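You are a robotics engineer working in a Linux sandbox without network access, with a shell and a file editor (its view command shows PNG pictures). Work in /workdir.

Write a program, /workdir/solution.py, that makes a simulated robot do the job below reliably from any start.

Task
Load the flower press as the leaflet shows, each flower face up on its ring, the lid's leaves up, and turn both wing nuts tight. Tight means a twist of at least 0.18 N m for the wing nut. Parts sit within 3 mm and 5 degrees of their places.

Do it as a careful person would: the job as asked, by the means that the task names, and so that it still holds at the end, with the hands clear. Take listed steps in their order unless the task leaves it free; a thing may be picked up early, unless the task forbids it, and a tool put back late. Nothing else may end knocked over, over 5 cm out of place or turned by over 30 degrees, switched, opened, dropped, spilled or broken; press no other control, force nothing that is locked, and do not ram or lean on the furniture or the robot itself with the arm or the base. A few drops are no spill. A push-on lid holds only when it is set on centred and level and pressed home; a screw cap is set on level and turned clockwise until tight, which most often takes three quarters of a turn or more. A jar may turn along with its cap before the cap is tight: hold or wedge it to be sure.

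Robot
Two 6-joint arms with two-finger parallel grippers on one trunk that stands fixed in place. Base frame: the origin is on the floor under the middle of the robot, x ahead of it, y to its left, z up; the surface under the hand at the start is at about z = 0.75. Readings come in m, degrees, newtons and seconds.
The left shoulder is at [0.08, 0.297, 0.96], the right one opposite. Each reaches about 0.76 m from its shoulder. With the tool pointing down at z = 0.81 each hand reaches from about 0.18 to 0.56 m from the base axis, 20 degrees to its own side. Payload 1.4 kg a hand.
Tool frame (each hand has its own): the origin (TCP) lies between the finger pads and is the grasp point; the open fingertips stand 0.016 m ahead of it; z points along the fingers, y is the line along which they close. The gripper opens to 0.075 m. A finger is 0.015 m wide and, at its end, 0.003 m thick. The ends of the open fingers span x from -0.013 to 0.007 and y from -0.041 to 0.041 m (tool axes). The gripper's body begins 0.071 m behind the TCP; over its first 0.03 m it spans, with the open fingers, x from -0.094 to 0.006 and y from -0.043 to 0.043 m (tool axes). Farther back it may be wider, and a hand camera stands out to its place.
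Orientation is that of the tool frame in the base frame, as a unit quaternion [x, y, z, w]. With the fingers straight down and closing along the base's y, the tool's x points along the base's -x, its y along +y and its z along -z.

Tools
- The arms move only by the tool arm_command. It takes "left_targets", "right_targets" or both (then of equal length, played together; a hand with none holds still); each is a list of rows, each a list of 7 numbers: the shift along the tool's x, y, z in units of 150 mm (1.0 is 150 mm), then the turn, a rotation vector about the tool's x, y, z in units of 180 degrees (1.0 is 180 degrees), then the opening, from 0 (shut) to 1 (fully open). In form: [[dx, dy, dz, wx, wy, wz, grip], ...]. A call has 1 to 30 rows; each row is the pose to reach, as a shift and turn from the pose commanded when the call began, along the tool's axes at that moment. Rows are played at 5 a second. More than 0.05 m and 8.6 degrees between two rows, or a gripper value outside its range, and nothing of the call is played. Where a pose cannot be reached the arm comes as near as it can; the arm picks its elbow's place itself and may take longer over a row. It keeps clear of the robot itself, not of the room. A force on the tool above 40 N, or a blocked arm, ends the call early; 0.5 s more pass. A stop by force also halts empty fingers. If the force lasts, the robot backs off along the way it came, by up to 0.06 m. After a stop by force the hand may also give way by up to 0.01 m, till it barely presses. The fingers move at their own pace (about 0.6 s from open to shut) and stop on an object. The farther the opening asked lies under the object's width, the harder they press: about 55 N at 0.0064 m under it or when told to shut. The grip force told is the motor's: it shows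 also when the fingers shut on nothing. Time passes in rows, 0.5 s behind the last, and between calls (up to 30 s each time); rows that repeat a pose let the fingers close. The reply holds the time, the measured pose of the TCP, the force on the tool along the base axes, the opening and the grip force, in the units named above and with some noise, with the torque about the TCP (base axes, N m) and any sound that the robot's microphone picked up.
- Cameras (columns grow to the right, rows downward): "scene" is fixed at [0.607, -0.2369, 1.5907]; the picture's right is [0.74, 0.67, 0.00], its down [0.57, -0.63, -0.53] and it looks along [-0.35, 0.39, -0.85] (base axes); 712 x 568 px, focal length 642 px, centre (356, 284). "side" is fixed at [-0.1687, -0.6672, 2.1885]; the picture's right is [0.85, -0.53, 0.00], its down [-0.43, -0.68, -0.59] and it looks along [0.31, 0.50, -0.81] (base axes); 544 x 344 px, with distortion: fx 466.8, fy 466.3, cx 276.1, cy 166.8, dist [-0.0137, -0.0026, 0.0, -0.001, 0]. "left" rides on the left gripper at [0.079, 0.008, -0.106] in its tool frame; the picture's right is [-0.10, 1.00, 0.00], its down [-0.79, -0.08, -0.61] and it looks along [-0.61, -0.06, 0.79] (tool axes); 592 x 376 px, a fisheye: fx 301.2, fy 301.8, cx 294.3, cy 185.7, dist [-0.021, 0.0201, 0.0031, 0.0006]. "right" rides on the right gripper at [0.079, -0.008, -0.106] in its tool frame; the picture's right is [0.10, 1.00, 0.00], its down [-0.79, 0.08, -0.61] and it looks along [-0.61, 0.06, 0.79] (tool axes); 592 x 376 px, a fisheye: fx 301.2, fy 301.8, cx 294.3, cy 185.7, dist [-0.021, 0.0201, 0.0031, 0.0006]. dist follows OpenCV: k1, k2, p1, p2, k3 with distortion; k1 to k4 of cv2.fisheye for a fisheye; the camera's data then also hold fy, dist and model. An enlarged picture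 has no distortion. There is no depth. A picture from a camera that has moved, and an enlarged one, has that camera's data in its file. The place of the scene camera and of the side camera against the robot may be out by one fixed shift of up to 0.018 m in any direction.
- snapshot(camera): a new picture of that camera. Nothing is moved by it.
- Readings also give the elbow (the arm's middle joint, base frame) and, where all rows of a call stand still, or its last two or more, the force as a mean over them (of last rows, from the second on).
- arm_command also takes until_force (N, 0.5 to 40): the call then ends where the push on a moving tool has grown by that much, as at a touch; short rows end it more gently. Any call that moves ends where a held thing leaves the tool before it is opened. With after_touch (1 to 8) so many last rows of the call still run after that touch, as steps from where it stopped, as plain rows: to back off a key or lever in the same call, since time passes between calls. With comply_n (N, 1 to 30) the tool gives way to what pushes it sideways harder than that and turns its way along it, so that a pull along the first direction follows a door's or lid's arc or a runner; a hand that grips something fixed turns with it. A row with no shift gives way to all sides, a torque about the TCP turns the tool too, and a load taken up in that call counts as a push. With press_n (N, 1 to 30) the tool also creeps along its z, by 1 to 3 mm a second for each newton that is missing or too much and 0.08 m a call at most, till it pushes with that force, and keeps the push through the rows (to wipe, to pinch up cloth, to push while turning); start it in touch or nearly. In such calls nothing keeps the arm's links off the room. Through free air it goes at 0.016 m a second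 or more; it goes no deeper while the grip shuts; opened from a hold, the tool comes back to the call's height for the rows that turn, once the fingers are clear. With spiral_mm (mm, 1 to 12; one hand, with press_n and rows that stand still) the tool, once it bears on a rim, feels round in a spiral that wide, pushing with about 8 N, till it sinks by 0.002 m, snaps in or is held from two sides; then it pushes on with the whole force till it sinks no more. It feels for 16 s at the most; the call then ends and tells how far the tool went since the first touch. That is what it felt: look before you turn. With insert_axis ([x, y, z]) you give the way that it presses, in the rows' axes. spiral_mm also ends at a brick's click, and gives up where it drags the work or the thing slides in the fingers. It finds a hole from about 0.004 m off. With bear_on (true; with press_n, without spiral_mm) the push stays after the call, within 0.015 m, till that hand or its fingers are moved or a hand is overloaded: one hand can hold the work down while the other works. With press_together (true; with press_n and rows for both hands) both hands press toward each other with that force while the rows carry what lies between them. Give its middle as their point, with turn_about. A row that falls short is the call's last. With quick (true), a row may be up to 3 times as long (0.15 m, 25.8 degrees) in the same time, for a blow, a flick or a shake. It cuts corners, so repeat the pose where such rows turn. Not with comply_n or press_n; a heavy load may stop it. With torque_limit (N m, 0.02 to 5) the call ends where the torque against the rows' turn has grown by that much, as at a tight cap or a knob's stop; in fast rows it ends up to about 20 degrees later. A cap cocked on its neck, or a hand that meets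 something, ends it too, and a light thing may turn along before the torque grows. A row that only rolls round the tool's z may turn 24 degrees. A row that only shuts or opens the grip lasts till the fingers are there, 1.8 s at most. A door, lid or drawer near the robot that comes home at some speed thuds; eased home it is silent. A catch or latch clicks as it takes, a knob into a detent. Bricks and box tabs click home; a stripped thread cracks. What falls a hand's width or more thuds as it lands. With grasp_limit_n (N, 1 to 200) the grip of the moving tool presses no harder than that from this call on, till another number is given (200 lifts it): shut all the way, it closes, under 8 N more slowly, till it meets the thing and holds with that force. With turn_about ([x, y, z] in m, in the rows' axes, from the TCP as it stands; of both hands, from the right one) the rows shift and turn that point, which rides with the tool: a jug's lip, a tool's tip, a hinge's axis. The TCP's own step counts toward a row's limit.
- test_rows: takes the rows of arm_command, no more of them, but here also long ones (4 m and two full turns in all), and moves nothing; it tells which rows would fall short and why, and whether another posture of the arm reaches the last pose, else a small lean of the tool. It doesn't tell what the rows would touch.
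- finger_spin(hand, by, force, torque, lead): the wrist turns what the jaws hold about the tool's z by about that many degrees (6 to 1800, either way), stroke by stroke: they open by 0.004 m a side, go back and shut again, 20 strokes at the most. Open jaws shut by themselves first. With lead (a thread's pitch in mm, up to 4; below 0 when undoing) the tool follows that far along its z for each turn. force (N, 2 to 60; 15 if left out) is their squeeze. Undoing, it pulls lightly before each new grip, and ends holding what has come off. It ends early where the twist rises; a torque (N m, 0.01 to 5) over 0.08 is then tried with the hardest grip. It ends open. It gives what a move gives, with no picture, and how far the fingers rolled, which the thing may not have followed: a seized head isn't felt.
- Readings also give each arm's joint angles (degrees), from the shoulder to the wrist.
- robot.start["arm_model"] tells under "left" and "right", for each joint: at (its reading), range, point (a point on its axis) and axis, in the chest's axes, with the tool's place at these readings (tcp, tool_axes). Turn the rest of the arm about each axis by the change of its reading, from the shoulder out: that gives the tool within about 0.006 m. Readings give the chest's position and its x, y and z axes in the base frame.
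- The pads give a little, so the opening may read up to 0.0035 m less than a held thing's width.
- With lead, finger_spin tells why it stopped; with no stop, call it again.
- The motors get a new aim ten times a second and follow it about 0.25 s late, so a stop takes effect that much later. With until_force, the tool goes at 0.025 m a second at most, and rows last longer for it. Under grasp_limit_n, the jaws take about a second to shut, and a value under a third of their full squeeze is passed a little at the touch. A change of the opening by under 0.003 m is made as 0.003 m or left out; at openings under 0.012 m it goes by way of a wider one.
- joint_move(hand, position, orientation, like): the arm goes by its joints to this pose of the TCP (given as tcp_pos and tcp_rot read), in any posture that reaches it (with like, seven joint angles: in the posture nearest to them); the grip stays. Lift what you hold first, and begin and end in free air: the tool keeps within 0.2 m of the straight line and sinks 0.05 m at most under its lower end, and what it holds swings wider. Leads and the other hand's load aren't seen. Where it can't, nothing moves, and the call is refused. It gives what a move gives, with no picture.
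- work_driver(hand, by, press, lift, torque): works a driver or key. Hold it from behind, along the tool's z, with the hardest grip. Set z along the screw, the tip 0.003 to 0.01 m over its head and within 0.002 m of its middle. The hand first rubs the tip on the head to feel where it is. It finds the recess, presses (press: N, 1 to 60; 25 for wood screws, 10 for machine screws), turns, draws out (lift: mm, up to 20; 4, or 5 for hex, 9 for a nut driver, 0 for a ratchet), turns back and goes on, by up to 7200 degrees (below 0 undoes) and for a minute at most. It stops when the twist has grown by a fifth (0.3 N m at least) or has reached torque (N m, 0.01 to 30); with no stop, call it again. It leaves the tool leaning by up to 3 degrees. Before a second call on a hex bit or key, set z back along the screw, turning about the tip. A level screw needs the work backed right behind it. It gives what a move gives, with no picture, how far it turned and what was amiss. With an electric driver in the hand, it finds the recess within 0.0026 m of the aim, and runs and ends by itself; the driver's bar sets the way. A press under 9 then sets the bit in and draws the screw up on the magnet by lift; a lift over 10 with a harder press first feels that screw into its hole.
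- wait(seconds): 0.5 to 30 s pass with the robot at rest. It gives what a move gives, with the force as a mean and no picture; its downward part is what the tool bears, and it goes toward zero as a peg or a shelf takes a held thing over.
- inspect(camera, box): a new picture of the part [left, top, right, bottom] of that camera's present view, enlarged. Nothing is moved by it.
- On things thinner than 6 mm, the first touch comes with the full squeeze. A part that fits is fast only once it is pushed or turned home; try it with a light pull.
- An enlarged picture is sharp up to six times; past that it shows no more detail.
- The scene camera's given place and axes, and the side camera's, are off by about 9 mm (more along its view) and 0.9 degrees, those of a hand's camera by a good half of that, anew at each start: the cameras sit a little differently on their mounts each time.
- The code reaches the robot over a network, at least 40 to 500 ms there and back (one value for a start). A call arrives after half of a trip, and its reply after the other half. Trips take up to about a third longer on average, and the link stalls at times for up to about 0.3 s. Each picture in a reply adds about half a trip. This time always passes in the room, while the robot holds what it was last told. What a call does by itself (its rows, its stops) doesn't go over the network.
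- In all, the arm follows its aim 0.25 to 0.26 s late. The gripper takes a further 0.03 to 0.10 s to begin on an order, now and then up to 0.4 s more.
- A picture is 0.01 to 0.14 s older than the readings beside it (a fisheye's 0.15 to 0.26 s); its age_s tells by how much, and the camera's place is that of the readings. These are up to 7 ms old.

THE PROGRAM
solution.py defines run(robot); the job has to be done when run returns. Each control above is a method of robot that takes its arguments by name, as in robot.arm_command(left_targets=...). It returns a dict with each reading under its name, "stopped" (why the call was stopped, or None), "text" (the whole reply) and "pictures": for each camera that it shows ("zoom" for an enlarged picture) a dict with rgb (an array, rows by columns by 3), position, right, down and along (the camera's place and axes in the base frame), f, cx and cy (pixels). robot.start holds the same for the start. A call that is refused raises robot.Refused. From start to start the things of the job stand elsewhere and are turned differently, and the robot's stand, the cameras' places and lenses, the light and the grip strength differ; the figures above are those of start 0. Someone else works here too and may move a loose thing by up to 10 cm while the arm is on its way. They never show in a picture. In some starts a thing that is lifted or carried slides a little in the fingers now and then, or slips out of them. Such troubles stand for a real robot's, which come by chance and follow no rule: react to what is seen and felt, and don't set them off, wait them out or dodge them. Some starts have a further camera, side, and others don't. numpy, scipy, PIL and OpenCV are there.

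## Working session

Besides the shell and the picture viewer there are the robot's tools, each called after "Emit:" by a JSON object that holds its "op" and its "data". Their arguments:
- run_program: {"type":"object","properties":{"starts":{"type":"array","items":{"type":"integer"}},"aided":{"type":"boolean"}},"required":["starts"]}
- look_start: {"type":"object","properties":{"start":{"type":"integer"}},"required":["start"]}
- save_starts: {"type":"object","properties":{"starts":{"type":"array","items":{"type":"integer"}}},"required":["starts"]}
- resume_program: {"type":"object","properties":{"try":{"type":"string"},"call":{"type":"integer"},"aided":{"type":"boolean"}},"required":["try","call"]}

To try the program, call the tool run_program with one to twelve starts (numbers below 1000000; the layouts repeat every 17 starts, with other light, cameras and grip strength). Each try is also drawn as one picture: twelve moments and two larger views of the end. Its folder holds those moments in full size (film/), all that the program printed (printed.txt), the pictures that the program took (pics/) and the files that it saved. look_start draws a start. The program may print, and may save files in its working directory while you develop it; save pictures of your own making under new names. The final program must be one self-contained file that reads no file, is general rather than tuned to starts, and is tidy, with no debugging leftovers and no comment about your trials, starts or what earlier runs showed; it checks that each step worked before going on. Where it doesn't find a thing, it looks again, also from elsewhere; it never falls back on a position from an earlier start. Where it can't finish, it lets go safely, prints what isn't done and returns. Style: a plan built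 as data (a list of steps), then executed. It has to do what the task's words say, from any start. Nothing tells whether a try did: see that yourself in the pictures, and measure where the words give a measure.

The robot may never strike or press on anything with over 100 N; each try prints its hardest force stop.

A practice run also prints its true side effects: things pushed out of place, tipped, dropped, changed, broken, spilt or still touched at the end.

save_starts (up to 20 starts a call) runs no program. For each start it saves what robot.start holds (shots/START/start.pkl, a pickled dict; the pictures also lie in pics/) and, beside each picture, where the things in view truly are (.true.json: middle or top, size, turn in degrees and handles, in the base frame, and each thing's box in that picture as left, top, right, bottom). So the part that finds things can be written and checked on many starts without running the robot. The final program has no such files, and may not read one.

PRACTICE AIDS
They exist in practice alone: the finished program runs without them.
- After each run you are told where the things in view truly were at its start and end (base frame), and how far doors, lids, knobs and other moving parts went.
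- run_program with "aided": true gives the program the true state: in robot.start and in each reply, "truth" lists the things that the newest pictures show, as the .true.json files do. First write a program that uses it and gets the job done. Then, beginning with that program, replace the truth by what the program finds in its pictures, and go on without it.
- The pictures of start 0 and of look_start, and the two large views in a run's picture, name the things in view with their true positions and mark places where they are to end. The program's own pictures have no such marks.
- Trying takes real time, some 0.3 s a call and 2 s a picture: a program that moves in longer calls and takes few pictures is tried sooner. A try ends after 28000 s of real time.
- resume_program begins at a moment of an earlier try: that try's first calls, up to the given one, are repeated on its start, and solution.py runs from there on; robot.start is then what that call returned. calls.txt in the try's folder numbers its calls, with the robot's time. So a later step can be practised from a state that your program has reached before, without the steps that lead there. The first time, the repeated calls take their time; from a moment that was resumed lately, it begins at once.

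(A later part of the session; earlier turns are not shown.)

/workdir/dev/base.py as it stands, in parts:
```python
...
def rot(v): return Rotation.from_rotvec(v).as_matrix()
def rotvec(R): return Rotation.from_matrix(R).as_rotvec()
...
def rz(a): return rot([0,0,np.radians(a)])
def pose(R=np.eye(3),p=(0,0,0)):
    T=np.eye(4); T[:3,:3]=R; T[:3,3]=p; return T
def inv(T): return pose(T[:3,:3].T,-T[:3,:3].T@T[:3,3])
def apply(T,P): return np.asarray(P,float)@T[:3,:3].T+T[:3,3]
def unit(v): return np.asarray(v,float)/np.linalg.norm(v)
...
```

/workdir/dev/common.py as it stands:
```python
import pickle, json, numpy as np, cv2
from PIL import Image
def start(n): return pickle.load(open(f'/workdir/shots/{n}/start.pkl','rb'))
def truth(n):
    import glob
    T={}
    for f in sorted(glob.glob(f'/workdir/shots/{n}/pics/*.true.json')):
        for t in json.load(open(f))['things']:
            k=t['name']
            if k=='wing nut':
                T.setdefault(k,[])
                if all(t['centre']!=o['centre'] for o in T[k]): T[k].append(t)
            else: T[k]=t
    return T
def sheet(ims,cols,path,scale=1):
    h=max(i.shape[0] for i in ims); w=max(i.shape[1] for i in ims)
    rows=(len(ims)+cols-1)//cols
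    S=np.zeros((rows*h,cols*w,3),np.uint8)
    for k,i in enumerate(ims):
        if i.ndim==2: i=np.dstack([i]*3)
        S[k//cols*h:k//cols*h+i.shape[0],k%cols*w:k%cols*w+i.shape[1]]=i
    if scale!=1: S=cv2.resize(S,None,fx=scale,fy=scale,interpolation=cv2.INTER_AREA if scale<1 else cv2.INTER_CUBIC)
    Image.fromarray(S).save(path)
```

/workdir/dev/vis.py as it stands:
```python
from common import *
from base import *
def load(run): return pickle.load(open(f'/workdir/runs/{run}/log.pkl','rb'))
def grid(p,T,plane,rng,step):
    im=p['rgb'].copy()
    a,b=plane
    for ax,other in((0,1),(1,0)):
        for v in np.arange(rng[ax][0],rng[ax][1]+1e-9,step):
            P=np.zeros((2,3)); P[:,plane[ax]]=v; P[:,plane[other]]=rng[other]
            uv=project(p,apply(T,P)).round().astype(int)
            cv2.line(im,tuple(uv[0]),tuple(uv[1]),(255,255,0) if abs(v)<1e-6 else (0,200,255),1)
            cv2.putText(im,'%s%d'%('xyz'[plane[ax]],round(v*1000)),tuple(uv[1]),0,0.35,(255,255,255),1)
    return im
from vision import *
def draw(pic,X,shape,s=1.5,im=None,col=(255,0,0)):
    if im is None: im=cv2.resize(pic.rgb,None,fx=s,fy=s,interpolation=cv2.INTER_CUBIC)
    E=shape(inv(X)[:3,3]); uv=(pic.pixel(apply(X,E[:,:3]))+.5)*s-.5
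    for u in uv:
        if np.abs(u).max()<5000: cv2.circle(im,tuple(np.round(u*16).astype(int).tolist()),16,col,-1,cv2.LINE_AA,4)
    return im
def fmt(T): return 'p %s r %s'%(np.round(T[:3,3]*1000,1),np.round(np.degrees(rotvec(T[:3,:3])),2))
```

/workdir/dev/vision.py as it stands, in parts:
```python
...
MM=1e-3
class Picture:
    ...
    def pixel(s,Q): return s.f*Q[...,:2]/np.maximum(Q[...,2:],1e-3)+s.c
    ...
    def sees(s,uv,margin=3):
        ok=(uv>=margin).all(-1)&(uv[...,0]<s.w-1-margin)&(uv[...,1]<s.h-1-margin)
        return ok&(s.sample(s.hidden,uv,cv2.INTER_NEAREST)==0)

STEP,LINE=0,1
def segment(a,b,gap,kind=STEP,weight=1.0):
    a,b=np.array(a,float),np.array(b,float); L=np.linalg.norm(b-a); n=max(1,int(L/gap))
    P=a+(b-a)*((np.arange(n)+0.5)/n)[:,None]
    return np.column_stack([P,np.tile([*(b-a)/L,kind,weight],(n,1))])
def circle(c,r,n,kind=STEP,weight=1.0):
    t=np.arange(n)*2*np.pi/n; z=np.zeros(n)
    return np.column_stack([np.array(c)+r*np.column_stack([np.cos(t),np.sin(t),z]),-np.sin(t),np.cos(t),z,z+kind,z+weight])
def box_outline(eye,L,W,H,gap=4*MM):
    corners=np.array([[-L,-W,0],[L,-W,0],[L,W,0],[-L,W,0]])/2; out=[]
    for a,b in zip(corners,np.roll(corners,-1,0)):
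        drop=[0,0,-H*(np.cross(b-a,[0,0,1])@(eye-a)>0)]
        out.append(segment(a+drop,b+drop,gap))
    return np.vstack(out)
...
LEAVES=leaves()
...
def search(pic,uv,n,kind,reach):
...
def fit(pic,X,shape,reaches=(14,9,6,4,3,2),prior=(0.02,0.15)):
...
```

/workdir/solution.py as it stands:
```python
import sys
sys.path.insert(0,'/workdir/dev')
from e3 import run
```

Emit:
{"op": "run_program", "data": {"starts": [0,3,9,16], "aided": true}}

```text
start 0: the program ran to its end; ended at 95 s after 81 calls; force stops 0; side effects: none; picture: runs/007_start0/film.png
truly, at the start (base frame, m): press base middle [0.292, 0.161, 0.784], turned 164.0 degrees; white blotting pad middle [0.286, 0.373, 0.777], turned -91.0 degrees; green blotting pad middle [0.381, 0.372, 0.777], turned -91.0 degrees; press lid middle [0.476, 0.37, 0.781], turned -91.0 degrees; pink cosmos middle [0.463, -0.135, 0.781], turned -91.0 degrees; yellow daisy middle [0.313, -0.132, 0.781], turned -91.0 degrees; purple aster middle [0.388, -0.134, 0.781], turned -91.0 degrees; wing nut middle [0.466, 0.047, 0.764], turned 68.0 degrees; wing nut middle [0.496, 0.192, 0.764], turned -67.0 degrees; slatted rest middle [0.381, 0.372, 0.767], turned -91.0 degrees; blue project board middle [0.372, 0.137, 0.754], turned -91.0 degrees; drying stand middle [0.388, -0.134, 0.769], turned -91.0 degrees; flower press leaflet middle [0.665, 0.1, 0.883], turned -90.0 degrees; statice sprig middle [0.491, 0.599, 0.793], turned 180.0 degrees; seed head middle [0.507, 0.596, 0.794], turned 180.0 degrees; small cotton boll middle [0.487, 0.609, 0.788], turned 180.0 degrees
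truly, at the end (base frame, m): press base middle [0.292, 0.161, 0.784], turned 164.0 degrees; white blotting pad middle [0.286, 0.373, 0.777], turned -91.0 degrees; green blotting pad middle [0.381, 0.372, 0.777], turned -91.0 degrees; press lid middle [0.476, 0.37, 0.781], turned -91.0 degrees; pink cosmos middle [0.463, -0.135, 0.781], turned -91.0 degrees; yellow daisy middle [0.313, -0.132, 0.781], turned -91.0 degrees; purple aster middle [0.388, -0.134, 0.781], turned -91.0 degrees; wing nut middle [0.466, 0.047, 0.764], turned 68.0 degrees; wing nut middle [0.496, 0.192, 0.764], turned -67.0 degrees; slatted rest middle [0.381, 0.372, 0.767], turned -91.0 degrees; blue project board middle [0.372, 0.137, 0.754], turned -91.0 degrees; statice sprig middle [0.491, 0.599, 0.793], turned 180.0 degrees; drying stand middle [0.388, -0.134, 0.769], turned -91.0 degrees; seed head middle [0.507, 0.596, 0.794], turned 180.0 degrees; small cotton boll middle [0.487, 0.609, 0.788], turned 180.0 degrees; straw flower middle [0.521, 0.604, 0.799], turned 180.0 degrees

start 3: the program ran to its end; ended at 108 s after 81 calls; force stops 0; side effects: none; picture: runs/007_start3/film.png
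truly, at the start (base frame, m): press base middle [0.291, -0.123, 0.784], turned 175.0 degrees; white blotting pad middle [0.245, 0.182, 0.777], turned -85.0 degrees; green blotting pad middle [0.339, 0.19, 0.777], turned -85.0 degrees; press lid middle [0.434, 0.198, 0.781], turned -85.0 degrees; pink cosmos middle [0.471, -0.306, 0.781], turned -85.0 degrees; yellow daisy middle [0.321, -0.318, 0.781], turned -85.0 degrees; purple aster middle [0.396, -0.312, 0.781], turned -85.0 degrees; wing nut middle [0.451, -0.017, 0.764], turned 165.0 degrees; wing nut middle [0.449, -0.244, 0.764], turned -9.0 degrees; blue project board middle [0.354, -0.045, 0.754], turned -85.0 degrees; drying stand middle [0.396, -0.312, 0.769], turned -85.0 degrees; slatted rest middle [0.339, 0.19, 0.767], turned -85.0 degrees; flower press leaflet middle [0.665, -0.05, 0.883], turned -90.0 degrees
truly, at the end (base frame, m): press base middle [0.291, -0.123, 0.784], turned 175.0 degrees; white blotting pad middle [0.245, 0.182, 0.777], turned -85.0 degrees; green blotting pad middle [0.339, 0.19, 0.777], turned -85.0 degrees; press lid middle [0.434, 0.198, 0.781], turned -85.0 degrees; pink cosmos middle [0.471, -0.306, 0.781], turned -85.0 degrees; yellow daisy middle [0.321, -0.318, 0.781], turned -85.0 degrees; purple aster middle [0.396, -0.312, 0.781], turned -85.0 degrees; wing nut middle [0.451, -0.017, 0.764], turned 165.0 degrees; wing nut middle [0.449, -0.244, 0.764], turned -9.0 degrees; slatted rest middle [0.339, 0.19, 0.767], turned -85.0 degrees; drying stand middle [0.396, -0.312, 0.769], turned -85.0 degrees; blue project board middle [0.354, -0.045, 0.754], turned -85.0 degrees; statice sprig middle [0.491, 0.449, 0.793], turned 180.0 degrees; seed head middle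 [0.506, 0.446, 0.794], turned 180.0 degrees; small cotton boll middle [0.487, 0.459, 0.788], turned 180.0 degrees; straw flower middle [0.52, 0.454, 0.799], turned -180.0 degrees

start 9: the program ran to its end; ended at 87 s after 81 calls; force stops 0; side effects: none; picture: runs/007_start9/film.png
truly, at the start (base frame, m): press base middle [0.479, 0.096, 0.784], turned -112.0 degrees; white blotting pad middle [0.278, 0.341, 0.777], turned -90.0 degrees; green blotting pad middle [0.373, 0.341, 0.777], turned -90.0 degrees; press lid middle [0.468, 0.34, 0.781], turned -90.0 degrees; pink cosmos middle [0.463, -0.165, 0.781], turned -90.0 degrees; yellow daisy middle [0.313, -0.164, 0.781], turned -90.0 degrees; purple aster middle [0.388, -0.164, 0.781], turned -90.0 degrees; wing nut middle [0.536, -0.067, 0.762], turned 159.0 degrees; wing nut middle [0.282, 0.202, 0.764], turned 154.0 degrees; blue project board middle [0.368, 0.106, 0.754], turned -90.0 degrees; slatted rest middle [0.373, 0.341, 0.767], turned -90.0 degrees; drying stand middle [0.388, -0.164, 0.769], turned -90.0 degrees; flower press leaflet middle [0.665, 0.05, 0.883], turned -90.0 degrees
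truly, at the end (base frame, m): press base middle [0.479, 0.096, 0.784], turned -112.0 degrees; white blotting pad middle [0.278, 0.341, 0.777], turned -90.0 degrees; green blotting pad middle [0.373, 0.341, 0.777], turned -90.0 degrees; press lid middle [0.468, 0.34, 0.781], turned -90.0 degrees; pink cosmos middle [0.463, -0.165, 0.781], turned -90.0 degrees; yellow daisy middle [0.313, -0.164, 0.781], turned -90.0 degrees; purple aster middle [0.388, -0.164, 0.781], turned -90.0 degrees; wing nut middle [0.536, -0.067, 0.762], turned 159.0 degrees; wing nut middle [0.282, 0.202, 0.764], turned 154.0 degrees; slatted rest middle [0.373, 0.341, 0.767], turned -90.0 degrees; blue project board middle [0.368, 0.106, 0.754], turned -90.0 degrees; drying stand middle [0.388, -0.164, 0.769], turned -90.0 degrees; statice sprig middle [0.491, 0.549, 0.793], turned 180.0 degrees; seed head middle [0.506, 0.546, 0.794], turned 180.0 degrees; small cotton boll middle [0.487, 0.559, 0.788], turned 180.0 degrees; straw flower middle [0.52, 0.554, 0.799], turned -180.0 degrees

start 16: the program ran to its end; ended at 94 s after 80 calls; force stops 0; side effects: none; picture: runs/007_start16/film.png
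truly, at the start (base frame, m): press base middle [0.43, -0.089, 0.784], turned -176.0 degrees; white blotting pad middle [0.236, 0.286, 0.777], turned -84.0 degrees; green blotting pad middle [0.33, 0.295, 0.777], turned -84.0 degrees; press lid middle [0.425, 0.305, 0.781], turned -84.0 degrees; pink cosmos middle [0.469, -0.198, 0.781], turned -84.0 degrees; yellow daisy middle [0.32, -0.213, 0.781], turned -84.0 degrees; purple aster middle [0.394, -0.206, 0.781], turned -84.0 degrees; wing nut middle [0.484, 0.093, 0.764], turned -91.0 degrees; wing nut middle [0.223, -0.074, 0.764], turned -96.0 degrees; drying stand middle [0.394, -0.206, 0.769], turned -84.0 degrees; blue project board middle [0.348, 0.061, 0.754], turned -84.0 degrees; slatted rest middle [0.33, 0.295, 0.767], turned -84.0 degrees; flower press leaflet middle [0.665, 0.0, 0.883], turned -90.0 degrees
truly, at the end (base frame, m): press base middle [0.43, -0.089, 0.784], turned -176.0 degrees; white blotting pad middle [0.236, 0.286, 0.777], turned -84.0 degrees; green blotting pad middle [0.33, 0.295, 0.777], turned -84.0 degrees; press lid middle [0.425, 0.305, 0.781], turned -84.0 degrees; pink cosmos middle [0.469, -0.198, 0.781], turned -84.0 degrees; yellow daisy middle [0.32, -0.213, 0.781], turned -84.0 degrees; purple aster middle [0.394, -0.206, 0.781], turned -84.0 degrees; wing nut middle [0.484, 0.093, 0.764], turned -91.0 degrees; wing nut middle [0.223, -0.074, 0.764], turned -96.0 degrees; slatted rest middle [0.33, 0.295, 0.767], turned -84.0 degrees; drying stand middle [0.394, -0.206, 0.769], turned -84.0 degrees; blue project board middle [0.348, 0.061, 0.754], turned -84.0 degrees; statice sprig middle [0.491, 0.499, 0.793], turned 180.0 degrees; small cotton boll middle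 [0.487, 0.509, 0.788], turned 180.0 degrees; seed head middle [0.506, 0.496, 0.794], turned 180.0 degrees; straw flower middle [0.52, 0.504, 0.799], turned 180.0 degrees
```

```bash
cd /workdir; ls -l --time-style=full-iso runs/007*/{solution.py,log.pkl}; df -h . | tail -1
```

```text
-rw-r--r-- 1 agent agent 43105070 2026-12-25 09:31:01.308275376 +0000 runs/007_start0/log.pkl
-rw-r--r-- 1 agent agent       64 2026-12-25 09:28:39.807489913 +0000 runs/007_start0/solution.py
-rw-r--r-- 1 agent agent 43104687 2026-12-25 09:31:07.852275376 +0000 runs/007_start16/log.pkl
-rw-r--r-- 1 agent agent       64 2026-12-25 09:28:41.916544374 +0000 runs/007_start16/solution.py
-rw-r--r-- 1 agent agent 43104686 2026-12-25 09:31:14.300275376 +0000 runs/007_start3/log.pkl
-rw-r--r-- 1 agent agent       64 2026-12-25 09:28:40.337202560 +0000 runs/007_start3/solution.py
-rw-r--r-- 1 agent agent 43104683 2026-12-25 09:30:52.768275376 +0000 runs/007_start9/log.pkl
-rw-r--r-- 1 agent agent       64 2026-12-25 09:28:39.078306316 +0000 runs/007_start9/solution.py
/dev/vda        252G  1.8G   80G   3% /
```

```bash
cd /workdir/dev; cat > m4.py <<'E'
from vis import *
from scipy.optimize import least_squares
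np.set_printoptions(suppress=True,linewidth=200,precision=2)
runs=['007_start%d'%n for n in (0,3,9,16)]
D=[]
for r in runs:
    for it in load(r)['items'][:6]:
        D.append((r+it['cam'],it['cam'],Picture(it['pic']),it['arms'][it['cam']]['width']))
print([d[3] for d in D[:6]],D[0][2].f)
def mount(side):
    s=1 if side=='left' else -1
    al=unit([-.6135,-.0583*s,.7875]); rt=unit([-.0960*s,.9954,0]); rt=unit(rt-al*(rt@al))
    return pose(np.column_stack([rt,np.cross(al,rt),al]),[.0795,.0078*s,-.1062])
Ms={'left':[],'right':[]}
for r in runs:
    for it in load(r)['items']:
        Ms[it['cam']].append(inv(it['arms'][it['cam']]['T'])@Picture(it['pic']).told)
for k,v in Ms.items(): print(k,np.round(np.mean(v,0)[:3]*1000,2))
# polylines: outer edge, inner edge, tip, body
V0=np.array([[6,27,-59],[6,8.7,-12],[6,3,14],[-7,2.5,15.5],[-7,.5,15.5],[-20,0,0],[-33,1,-14],[-50,2,-33]],float)
def shape(V,w):
    def f(eye):
        out=[]
        for s in (1,-1):
            P=(V*MM+[0,w/2,0])*[1,s,1]
            for i in (0,1,2,3,4,5,6):
                if w<0.01 and i>3: continue
                out.append(segment(P[i],P[i+1],[3,2,2,1,2,2,2][i]*MM))
        return np.vstack(out)
    return f
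if __name__=='__main__':
    ims=[]
    for key,side,p,w in D[:6]:
        X,q,v,_=fit(p,inv(mount(side)),shape(V0,w),reaches=(30,20,12,8,5,3),prior=(.005,.01))
        print(key,w,q,fmt(inv(mount(side))@inv(X)))
        im=draw(p,X,shape(V0,w),s=1.2); ims.append(im)
    sheet(ims,3,'../v/a.png')
E
python3 m4.py
```

```text
[0.075, 0.0338, 0.0, 0.075, 0.0333, 0.0] 406.0
left [[ -97.7  -787.09 -609.04   79.74]
 [ 995.21  -77.28  -59.78    7.52]
 [  -0.01 -611.97  790.88 -105.72]]
right [[  97.   -787.06 -609.21   79.6 ]
 [ 995.28   76.46   59.69   -8.5 ]
 [  -0.4  -612.12  790.76 -106.55]]
007_start0right 0.075 0.6412213740458015 p [-1.1  3.9  3.3] r [ 1.27  0.09 -0.11]
007_start0right 0.0338 0.5597014925373134 p [-1.3  3.2  3.7] r [ 0.98  0.11 -0.25]
007_start0right 0.0 0.28378378378378377 p [-1.8  1.8 -3.1] r [0.69 0.28 0.39]
007_start0left 0.075 0.7368421052631579 p [-1.3 -0.9 -0.4] r [ 0.85 -0.22 -0.27]
007_start0left 0.0333 0.5970149253731343 p [-1.2 -1.1  0.3] r [ 0.83 -0.24 -0.09]
007_start0left 0.0 0.3108108108108108 p [-1.6 -3.4 -4.4] r [ 0.38 -0.1  -0.07]
```

View /workdir/v/a.png

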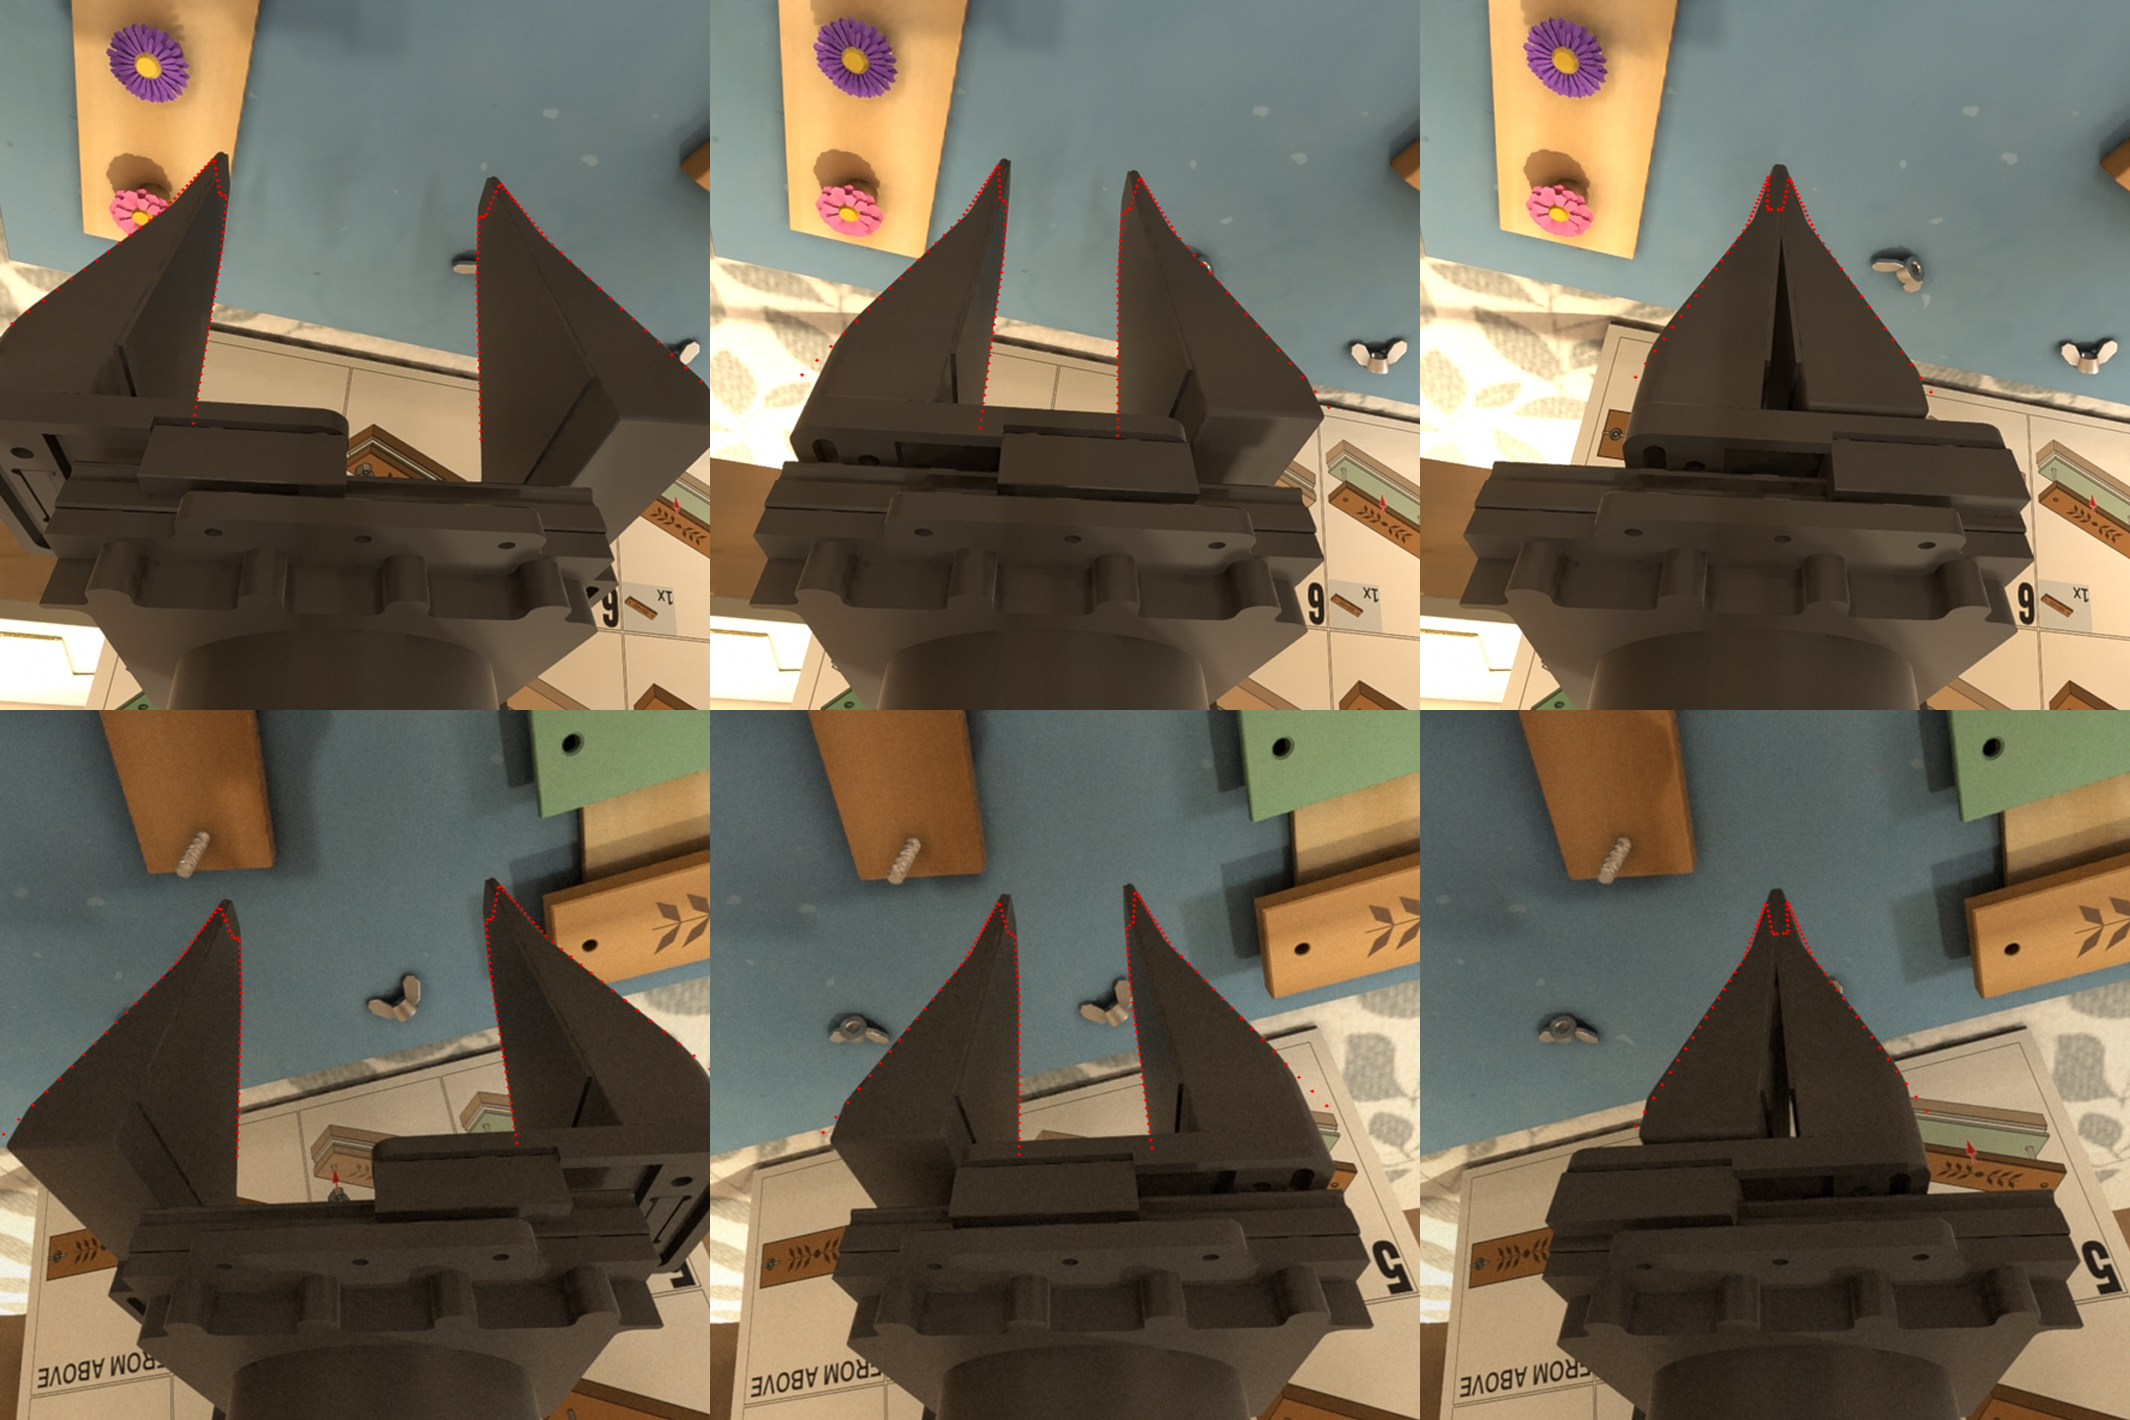

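```bash
cd /workdir/dev; cat > bundle.py <<'E'
from vis import *
np.set_printoptions(suppress=True,linewidth=200,precision=2)
def bundle(p0,sig,views,reaches=(6,4,3,2,2,2)):
    """views: list of (pic, f) ; f(p)->(X,shape), idx of params used"""
    p=p0.copy()
    for reach in reaches:
        H=np.diag(1/sig**2); b=(p0-p)/sig**2; allr=[]
        for pic,f,idx in views:
            X,sh=f(p); eye=inv(X)[:3,3]; E=sh(eye); Q=apply(X,E[:,:3]); uv=pic.pixel(Q)
            t=pic.pixel(Q+1e-4*E[:,3:6]@X[:3,:3].T)-uv; t/=np.linalg.norm(t,axis=1)[:,None]+1e-12
            n=np.column_stack([t[:,1],-t[:,0]]); ok=pic.sees(uv)
            off,g=search(pic,uv,n,E[:,6],reach); sc=max(.5,reach*.3)
            w=np.minimum(g/(g.max(1,keepdims=True)+1e-9)*np.minimum(1,g/0.15),0.7)/(1+(off/sc)**2)**2; j=w.argmax(1); i=np.arange(len(j)); r,w=off[i,j],w[i,j]*ok*E[:,7]
            J=np.zeros((len(r),len(idx)))
            for c,k in enumerate(idx):
                q=p.copy(); q[k]+=sig[k]*1e-4; X2,sh2=f(q); E2=sh2(eye)
                if len(E2)==len(E): J[:,c]=((pic.pixel(apply(X2,E2[:,:3]))-uv)*n).sum(1)/(sig[k]*1e-4)
            H[np.ix_(idx,idx)]+=(J.T*w)@J/sc**2; b[idx]+=(J.T*w)@r/sc**2; allr.append(np.where(w>.01,r,9)[ok])
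        p=p+np.linalg.solve(H,b); a=np.concatenate(allr)
        print(reach,'inl %.2f med %.2f'%((np.abs(a)<1).mean(),np.median(np.abs(a))))
    return p,np.sqrt(np.diag(np.linalg.inv(H)))
def delta(v): return pose(rot(np.radians(v[3:6])),v[:3]*MM)
def mount(side):
    s=1 if side=='left' else -1
    al=unit([-.6091,-.0597*s,.7908]); rt=unit([-.0973*s,.9952,0]); rt=unit(rt-al*(rt@al))
    return pose(np.column_stack([rt,np.cross(al,rt),al]),[.0796,.008*s,-.1061])
E
cat > m4.py <<'E'
from bundle import *
runs=['007_start%d'%n for n in (0,3,9,16)]
V0=np.array([[6,23,-50],[6,8.2,-12],[6,2.6,15],[5.5,1.5,16],[5,0,15.8],[-7,0,15.5],[-20,0,0],[-40,1,-22]],float)
def shape(V,w):
    def f(eye):
        out=[]
        for s in (1,-1):
            P=(V*MM+[0,w/2,0])*[1,s,1]
            for i,n in enumerate([14,12,3,3,8,8,10]):
                out.append(segment(P[i],P[i+1],np.linalg.norm(P[i]-P[i+1])/(n+.5)))
        return np.vstack(out)
    return f
views=[];p0=list(V0.ravel());sig=list(np.tile([.3,1,.7],8));names=[]
for k in (19,22): sig[k-1]=1.5
def add(pics,side,name):
    k=len(p0); names.append((name,k))
    X,q,v,_=fit(pics[0][0],inv(mount(side)),shape(V0,pics[0][1]),reaches=(30,20,12,8,5,3),prior=(.005,.004))
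    Dl=inv(mount(side))@inv(X); init.extend([*Dl[:3,3]/MM,*np.degrees(rotvec(Dl[:3,:3]))]); p0.extend([0]*6); sig.extend([3,3,3,.3,.3,.3])
    for pic,w in pics:
        views.append((pic,lambda p,w=w:(inv(mount(side)@delta(p[k:k+6])),shape(p[:24].reshape(8,3),w)),list(range(24))+list(range(k,k+6))))
init=list(p0)
for r in runs:
    I=load(r)['items']
    for o in (0,3): add([(Picture(it['pic']),it['arms'][it['cam']]['width']) for it in I[o:o+2]],I[o]['cam'],r)
def undist(p):
    K=np.array([[p['f'],0,p['cx']-.5],[0,p['fy'],p['cy']-.5],[0,0,1]]); Kn=np.array([[330,0,295.5],[0,330,150.5],[0,0,1.]])
    m=cv2.fisheye.initUndistortRectifyMap(K,p['dist'],np.eye(3),Kn,(592,400),cv2.CV_32FC1)
    return dict(p,rgb=cv2.remap(p['rgb'],*m,cv2.INTER_CUBIC),f=330,cx=296,cy=151)
for n in range(17):
    s=start(n)
    for side in ('left','right'): add([(Picture(undist(s['pictures'][side])),.075)],side,'s%d'%n+side)
import bundle as B
p0=np.array(p0,float);sig=np.array(sig,float);init=np.array(init)
src=open('bundle.py').read()
def run(p0,sig,views,init):
    g={}; exec(src.replace('p=p0.copy()','p=INIT.copy()'),g); g['INIT']=init; return g['bundle'](p0,sig,views,(6,5,4,3,3,2,2,2))
p,s=run(p0,sig,views,init)
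print(p[:24].reshape(8,3)); 
for nm,k in names[:8]+[x for x in names[8:] if x[0] in('s0left','s0right','s3left','s3right')]: print(nm,p[k:k+6],s[k:k+6])
A=p[24:].reshape(-1,6)[8:]; print('mean',A.mean(0),'sd',A.std(0))
ims=[]
for pic,f,_ in views[:4]: ims.append(draw(pic,*f(p),s=3)[300:900,400:1400])
sheet(ims,2,'../v/a.png',.8)
E
time python3 m4.py
```

```text
6 inl 0.70 med 0.69
5 inl 0.98 med 0.18
4 inl 0.99 med 0.14
3 inl 0.99 med 0.13
3 inl 0.99 med 0.12
2 inl 0.99 med 0.12
2 inl 0.99 med 0.11
2 inl 0.99 med 0.11
[[  6.02  23.07 -49.98]
 [  5.75   7.36 -11.94]
 [  5.63   2.66  14.46]
 [  5.39   1.72  15.46]
 [  4.63   0.2   15.5 ]
 [ -5.92   0.21  15.29]
 [-18.42   0.13   0.2 ]
 [-38.65   1.5  -22.25]]
007_start0 [-1.04  4.81  1.48  0.49 -0.04 -0.22] [0.21 0.25 0.26 0.08 0.08 0.04]
007_start0 [-1.42 -0.43 -2.19 -0.1  -0.11 -0.22] [0.22 0.26 0.26 0.09 0.08 0.05]
007_start3 [ 3.56  3.7  -7.74  0.13  0.11  0.38] [0.24 0.27 0.26 0.09 0.09 0.05]
007_start3 [ 4.47  1.51 -5.94 -0.17  0.52  0.11] [0.23 0.27 0.26 0.09 0.09 0.05]
007_start9 [ 3.2  -2.45  1.94 -0.12  0.25  0.17] [0.21 0.26 0.25 0.09 0.08 0.05]
007_start9 [-3.68 -6.26 -3.42  0.11 -0.33  0.05] [0.22 0.28 0.26 0.09 0.08 0.05]
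007_start16 [ 1.79  2.59  7.77 -0.58 -0.07  0.25] [0.19 0.24 0.25 0.08 0.08 0.04]
007_start16 [ 2.84  0.18 -0.1   0.42  0.23 -0.12] [0.21 0.26 0.25 0.09 0.08 0.05]
s0left [-1.28 -0.62 -1.75 -0.11 -0.13 -0.2 ] [0.5  0.33 0.29 0.13 0.18 0.08]
s0right [-1.1   4.56  1.94  0.45  0.04 -0.18] [0.49 0.31 0.28 0.12 0.19 0.07]
s3left [ 4.95  1.39 -5.74 -0.16  0.39  0.18] [0.53 0.34 0.29 0.13 0.19 0.08]
s3right [ 3.39  3.56 -7.5   0.14  0.22  0.37] [0.51 0.34 0.29 0.12 0.18 0.08]
mean [ 0.16 -0.34  1.13 -0.01  0.02  0.06] sd [2.33 2.8  5.03 0.25 0.18 0.25]
real	0m12.214s
user	0m11.089s
sys	0m1.613s
```

View /workdir/v/a.png

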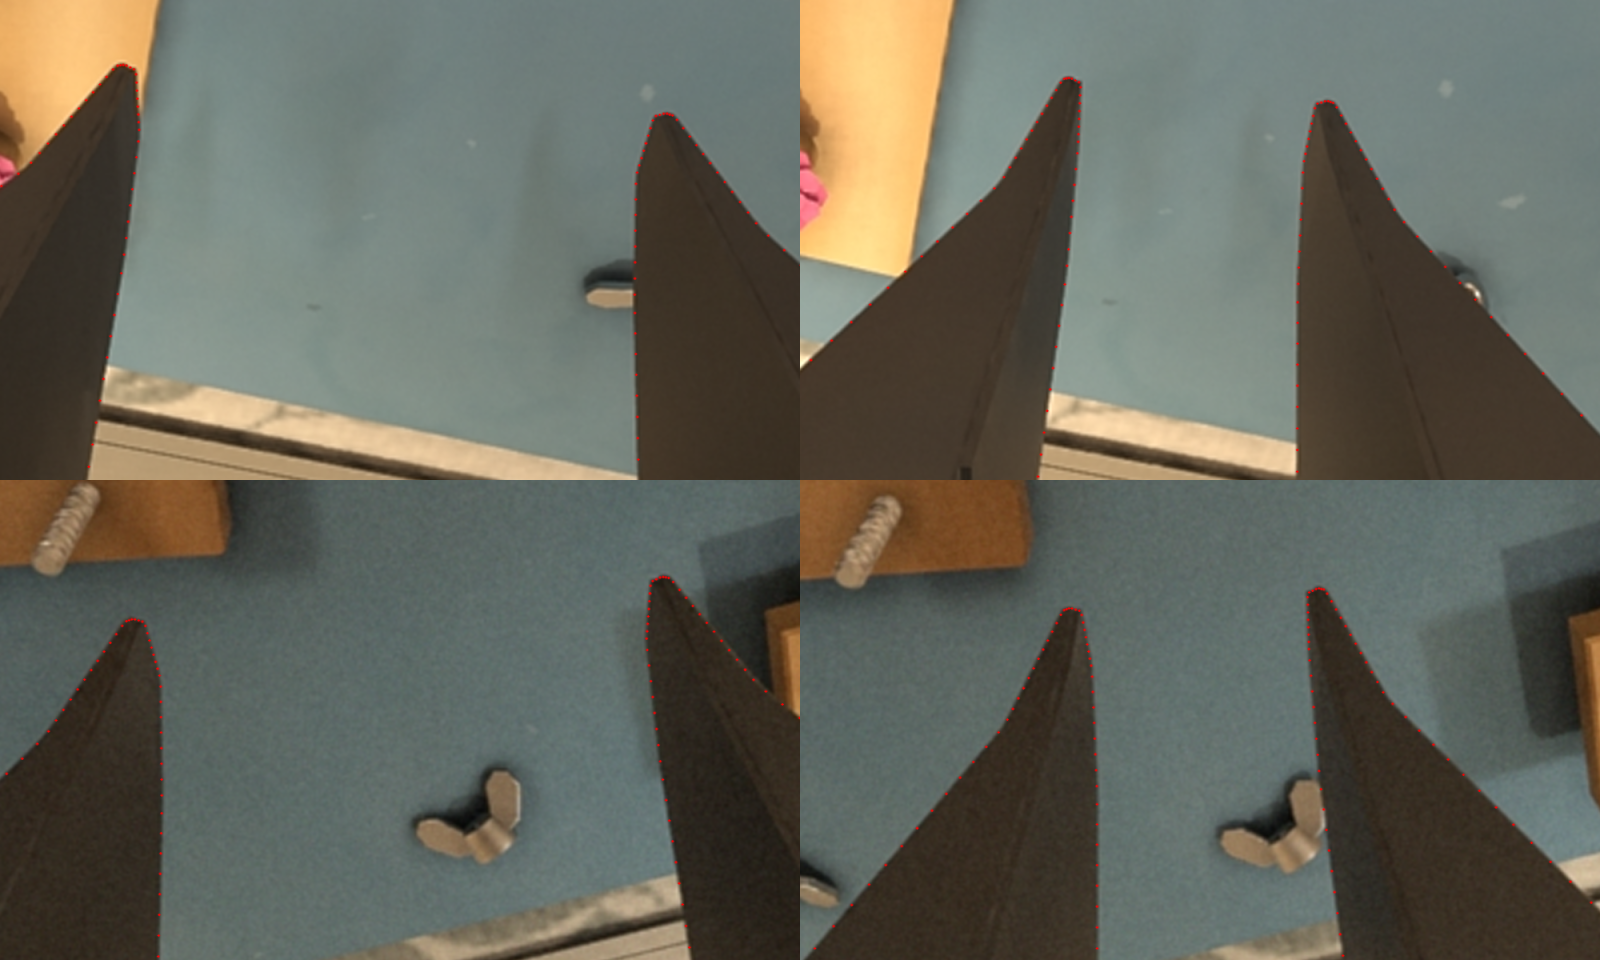

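```bash
cd /workdir/dev; cat >> vision.py <<'E'
FINGER=np.array([[6,23.1,-50],[5.75,7.36,-11.9],[5.63,2.66,14.46],[5.39,1.72,15.46],[4.63,.2,15.5],[-5.92,.2,15.3],[-18.4,.13,.2],[-38.65,1.5,-22.25]])*MM
def fingers(width):
    def f(eye):
        out=[]
        for s in (1,-1):
            P=(FINGER+[0,width/2,0])*[1,s,1]
            out+=[segment(a,b,np.linalg.norm(a-b)/(n+.5)) for a,b,n in zip(P,P[1:],[14,12,3,3,8,8,10])]
        return np.vstack(out)
    return f
def hide_fingers(pic,mount,width,grow=4):
    X=inv(mount); m=np.zeros((pic.h,pic.w),np.uint8)
    polys=[(np.vstack([FINGER,[[-.06,.003,-.04],[.006,.003,-.06],[.006,.027,-.06]]])+[0,width/2,0])*[1,s,1] for s in (1,-1)]
    polys.append(np.array([[.006,-.07,-.053],[.006,.07,-.053],[.006,.07,-.13],[.006,-.07,-.13]]))
    for P in polys: cv2.fillPoly(m,[np.round(pic.pixel(apply(X,P))).astype(np.int32)],1)
    pic.hidden=cv2.dilate(m,np.ones((2*grow+1,)*2,np.uint8))
E
cat > m5.py <<'E'
from bundle import *
import pickle
names='L W hx hr hz rx rr LL LW lhr dx dy'.split()
d0=np.array([186,54,80,3.75,-1,44.5,18.2,190,56,3.75,95,0.]); sd=np.array([.01,.5,1,.5,.5,1,.5,.5,.5,.5,1,1])
def group(d):
    L,W,hx,hr,hz,rx_,rr,LL,LW,lhr,dx,dy=d*MM
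    def f(eye):
        out=[]
        for o,k in (([0,-dx,0],'w'),([0,0,0],'g'),([0,dx,.007],'l')):
            o=np.array(o); E=[box_outline(eye-o,*((L,W,.005) if k!='l' else (LL,LW,.012)),gap=4.1*MM)]
            E+=[circle([x,0,hz],hr if k!='l' else lhr,12,weight=.5) for x in(-hx,hx)]
            if k=='w': E+=[circle([x,0,0],rr,28,LINE) for x in (-rx_,0,rx_)]
            if k=='l': E+=[LEAVES]
            E=np.vstack(E); E[:,:3]+=o; out.append(E)
        return np.vstack(out)
    return f
OUT={}
views=[];p0=list(d0);sig=list(sd);meta=[]
for n in (0,3,9,16):
    lg=load('007_start%d'%n); I=lg['items']; t=[t for t in lg['start']['truth'] if t['name'].startswith('green')][0]
    G=pose(rz(t['yaw']),[*t['centre'][:2],.780])
    X=fit(Picture(I[3]['pic']),inv(mount('left')),fingers(.075),reaches=(30,20,12,8,5,3,2),prior=(.005,.004))[0]; M=inv(X)
    for it in I[6:]:
        pic=Picture(it['pic']); hide_fingers(pic,M,.075); Tr=pic.told@inv(mount('left'))
        best=None
        for a in (-4,0,4):
            for b in (-4,0,4):
                for c in (-3,3):
                    X0=inv(pose(rot(np.radians([a,b,c]))@Tr[:3,:3],Tr[:3,3])@M)@G
                    X,q,v,_=fit(pic,X0,group(d0),reaches=(20,12,8,5,3,2))
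                    if best is None or q>best[1]: best=X,q,v
                    if best[1]>.6: break
                if best[1]>.6: break
            if best[1]>.6: break
        X,q,v=best
        if q<.5: print('fail',n,q,v); continue
        k=len(p0); p0+=[0]*6; sig+=[10,10,10,3,3,3]
        views.append((pic,lambda p,X=X,k=k:(X@delta(p[k:k+6]),group(p[:12])),list(range(12))+list(range(k,k+6))))
        meta.append(dict(n=n,tag=it['tag'],G=G,M=M,Tr=Tr,arm=it['arms']['left'],k=k,start=lg['start']['arm_model'],chest=lg['start']['chest position']))
p,s=bundle(np.array(p0,float),np.array(sig,float),views,(3,2,2,2))
print(dict(zip(names,np.round(p[:12],2).tolist())))
for m,(pic,f,_) in zip(meta,views): m['X']=f(p)[0]; m['sd']=s[m['k']:m['k']+6]
pickle.dump(meta,open('armdata.pkl','wb'))
sheet([draw(views[i][0],*views[i][1](p),s=1.5) for i in (3,40)],2,'../v/a.png')
E
time python3 m5.py
```

```text
fail 0 0.3988212180746562 0.8992932862190812
fail 9 0.4231464737793852 0.9770318021201413
3 inl 0.85 med 0.31
2 inl 0.92 med 0.18
2 inl 0.92 med 0.16
2 inl 0.93 med 0.15
{'L': 186.01, 'W': 53.74, 'hx': 79.29, 'hr': 3.34, 'hz': -0.53, 'rx': 44.07, 'rr': 17.77, 'LL': 189.89, 'LW': 55.21, 'lhr': 3.22, 'dx': 95.12, 'dy': 0.0}
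real	0m48.608s
user	0m44.754s
sys	0m4.132s
```

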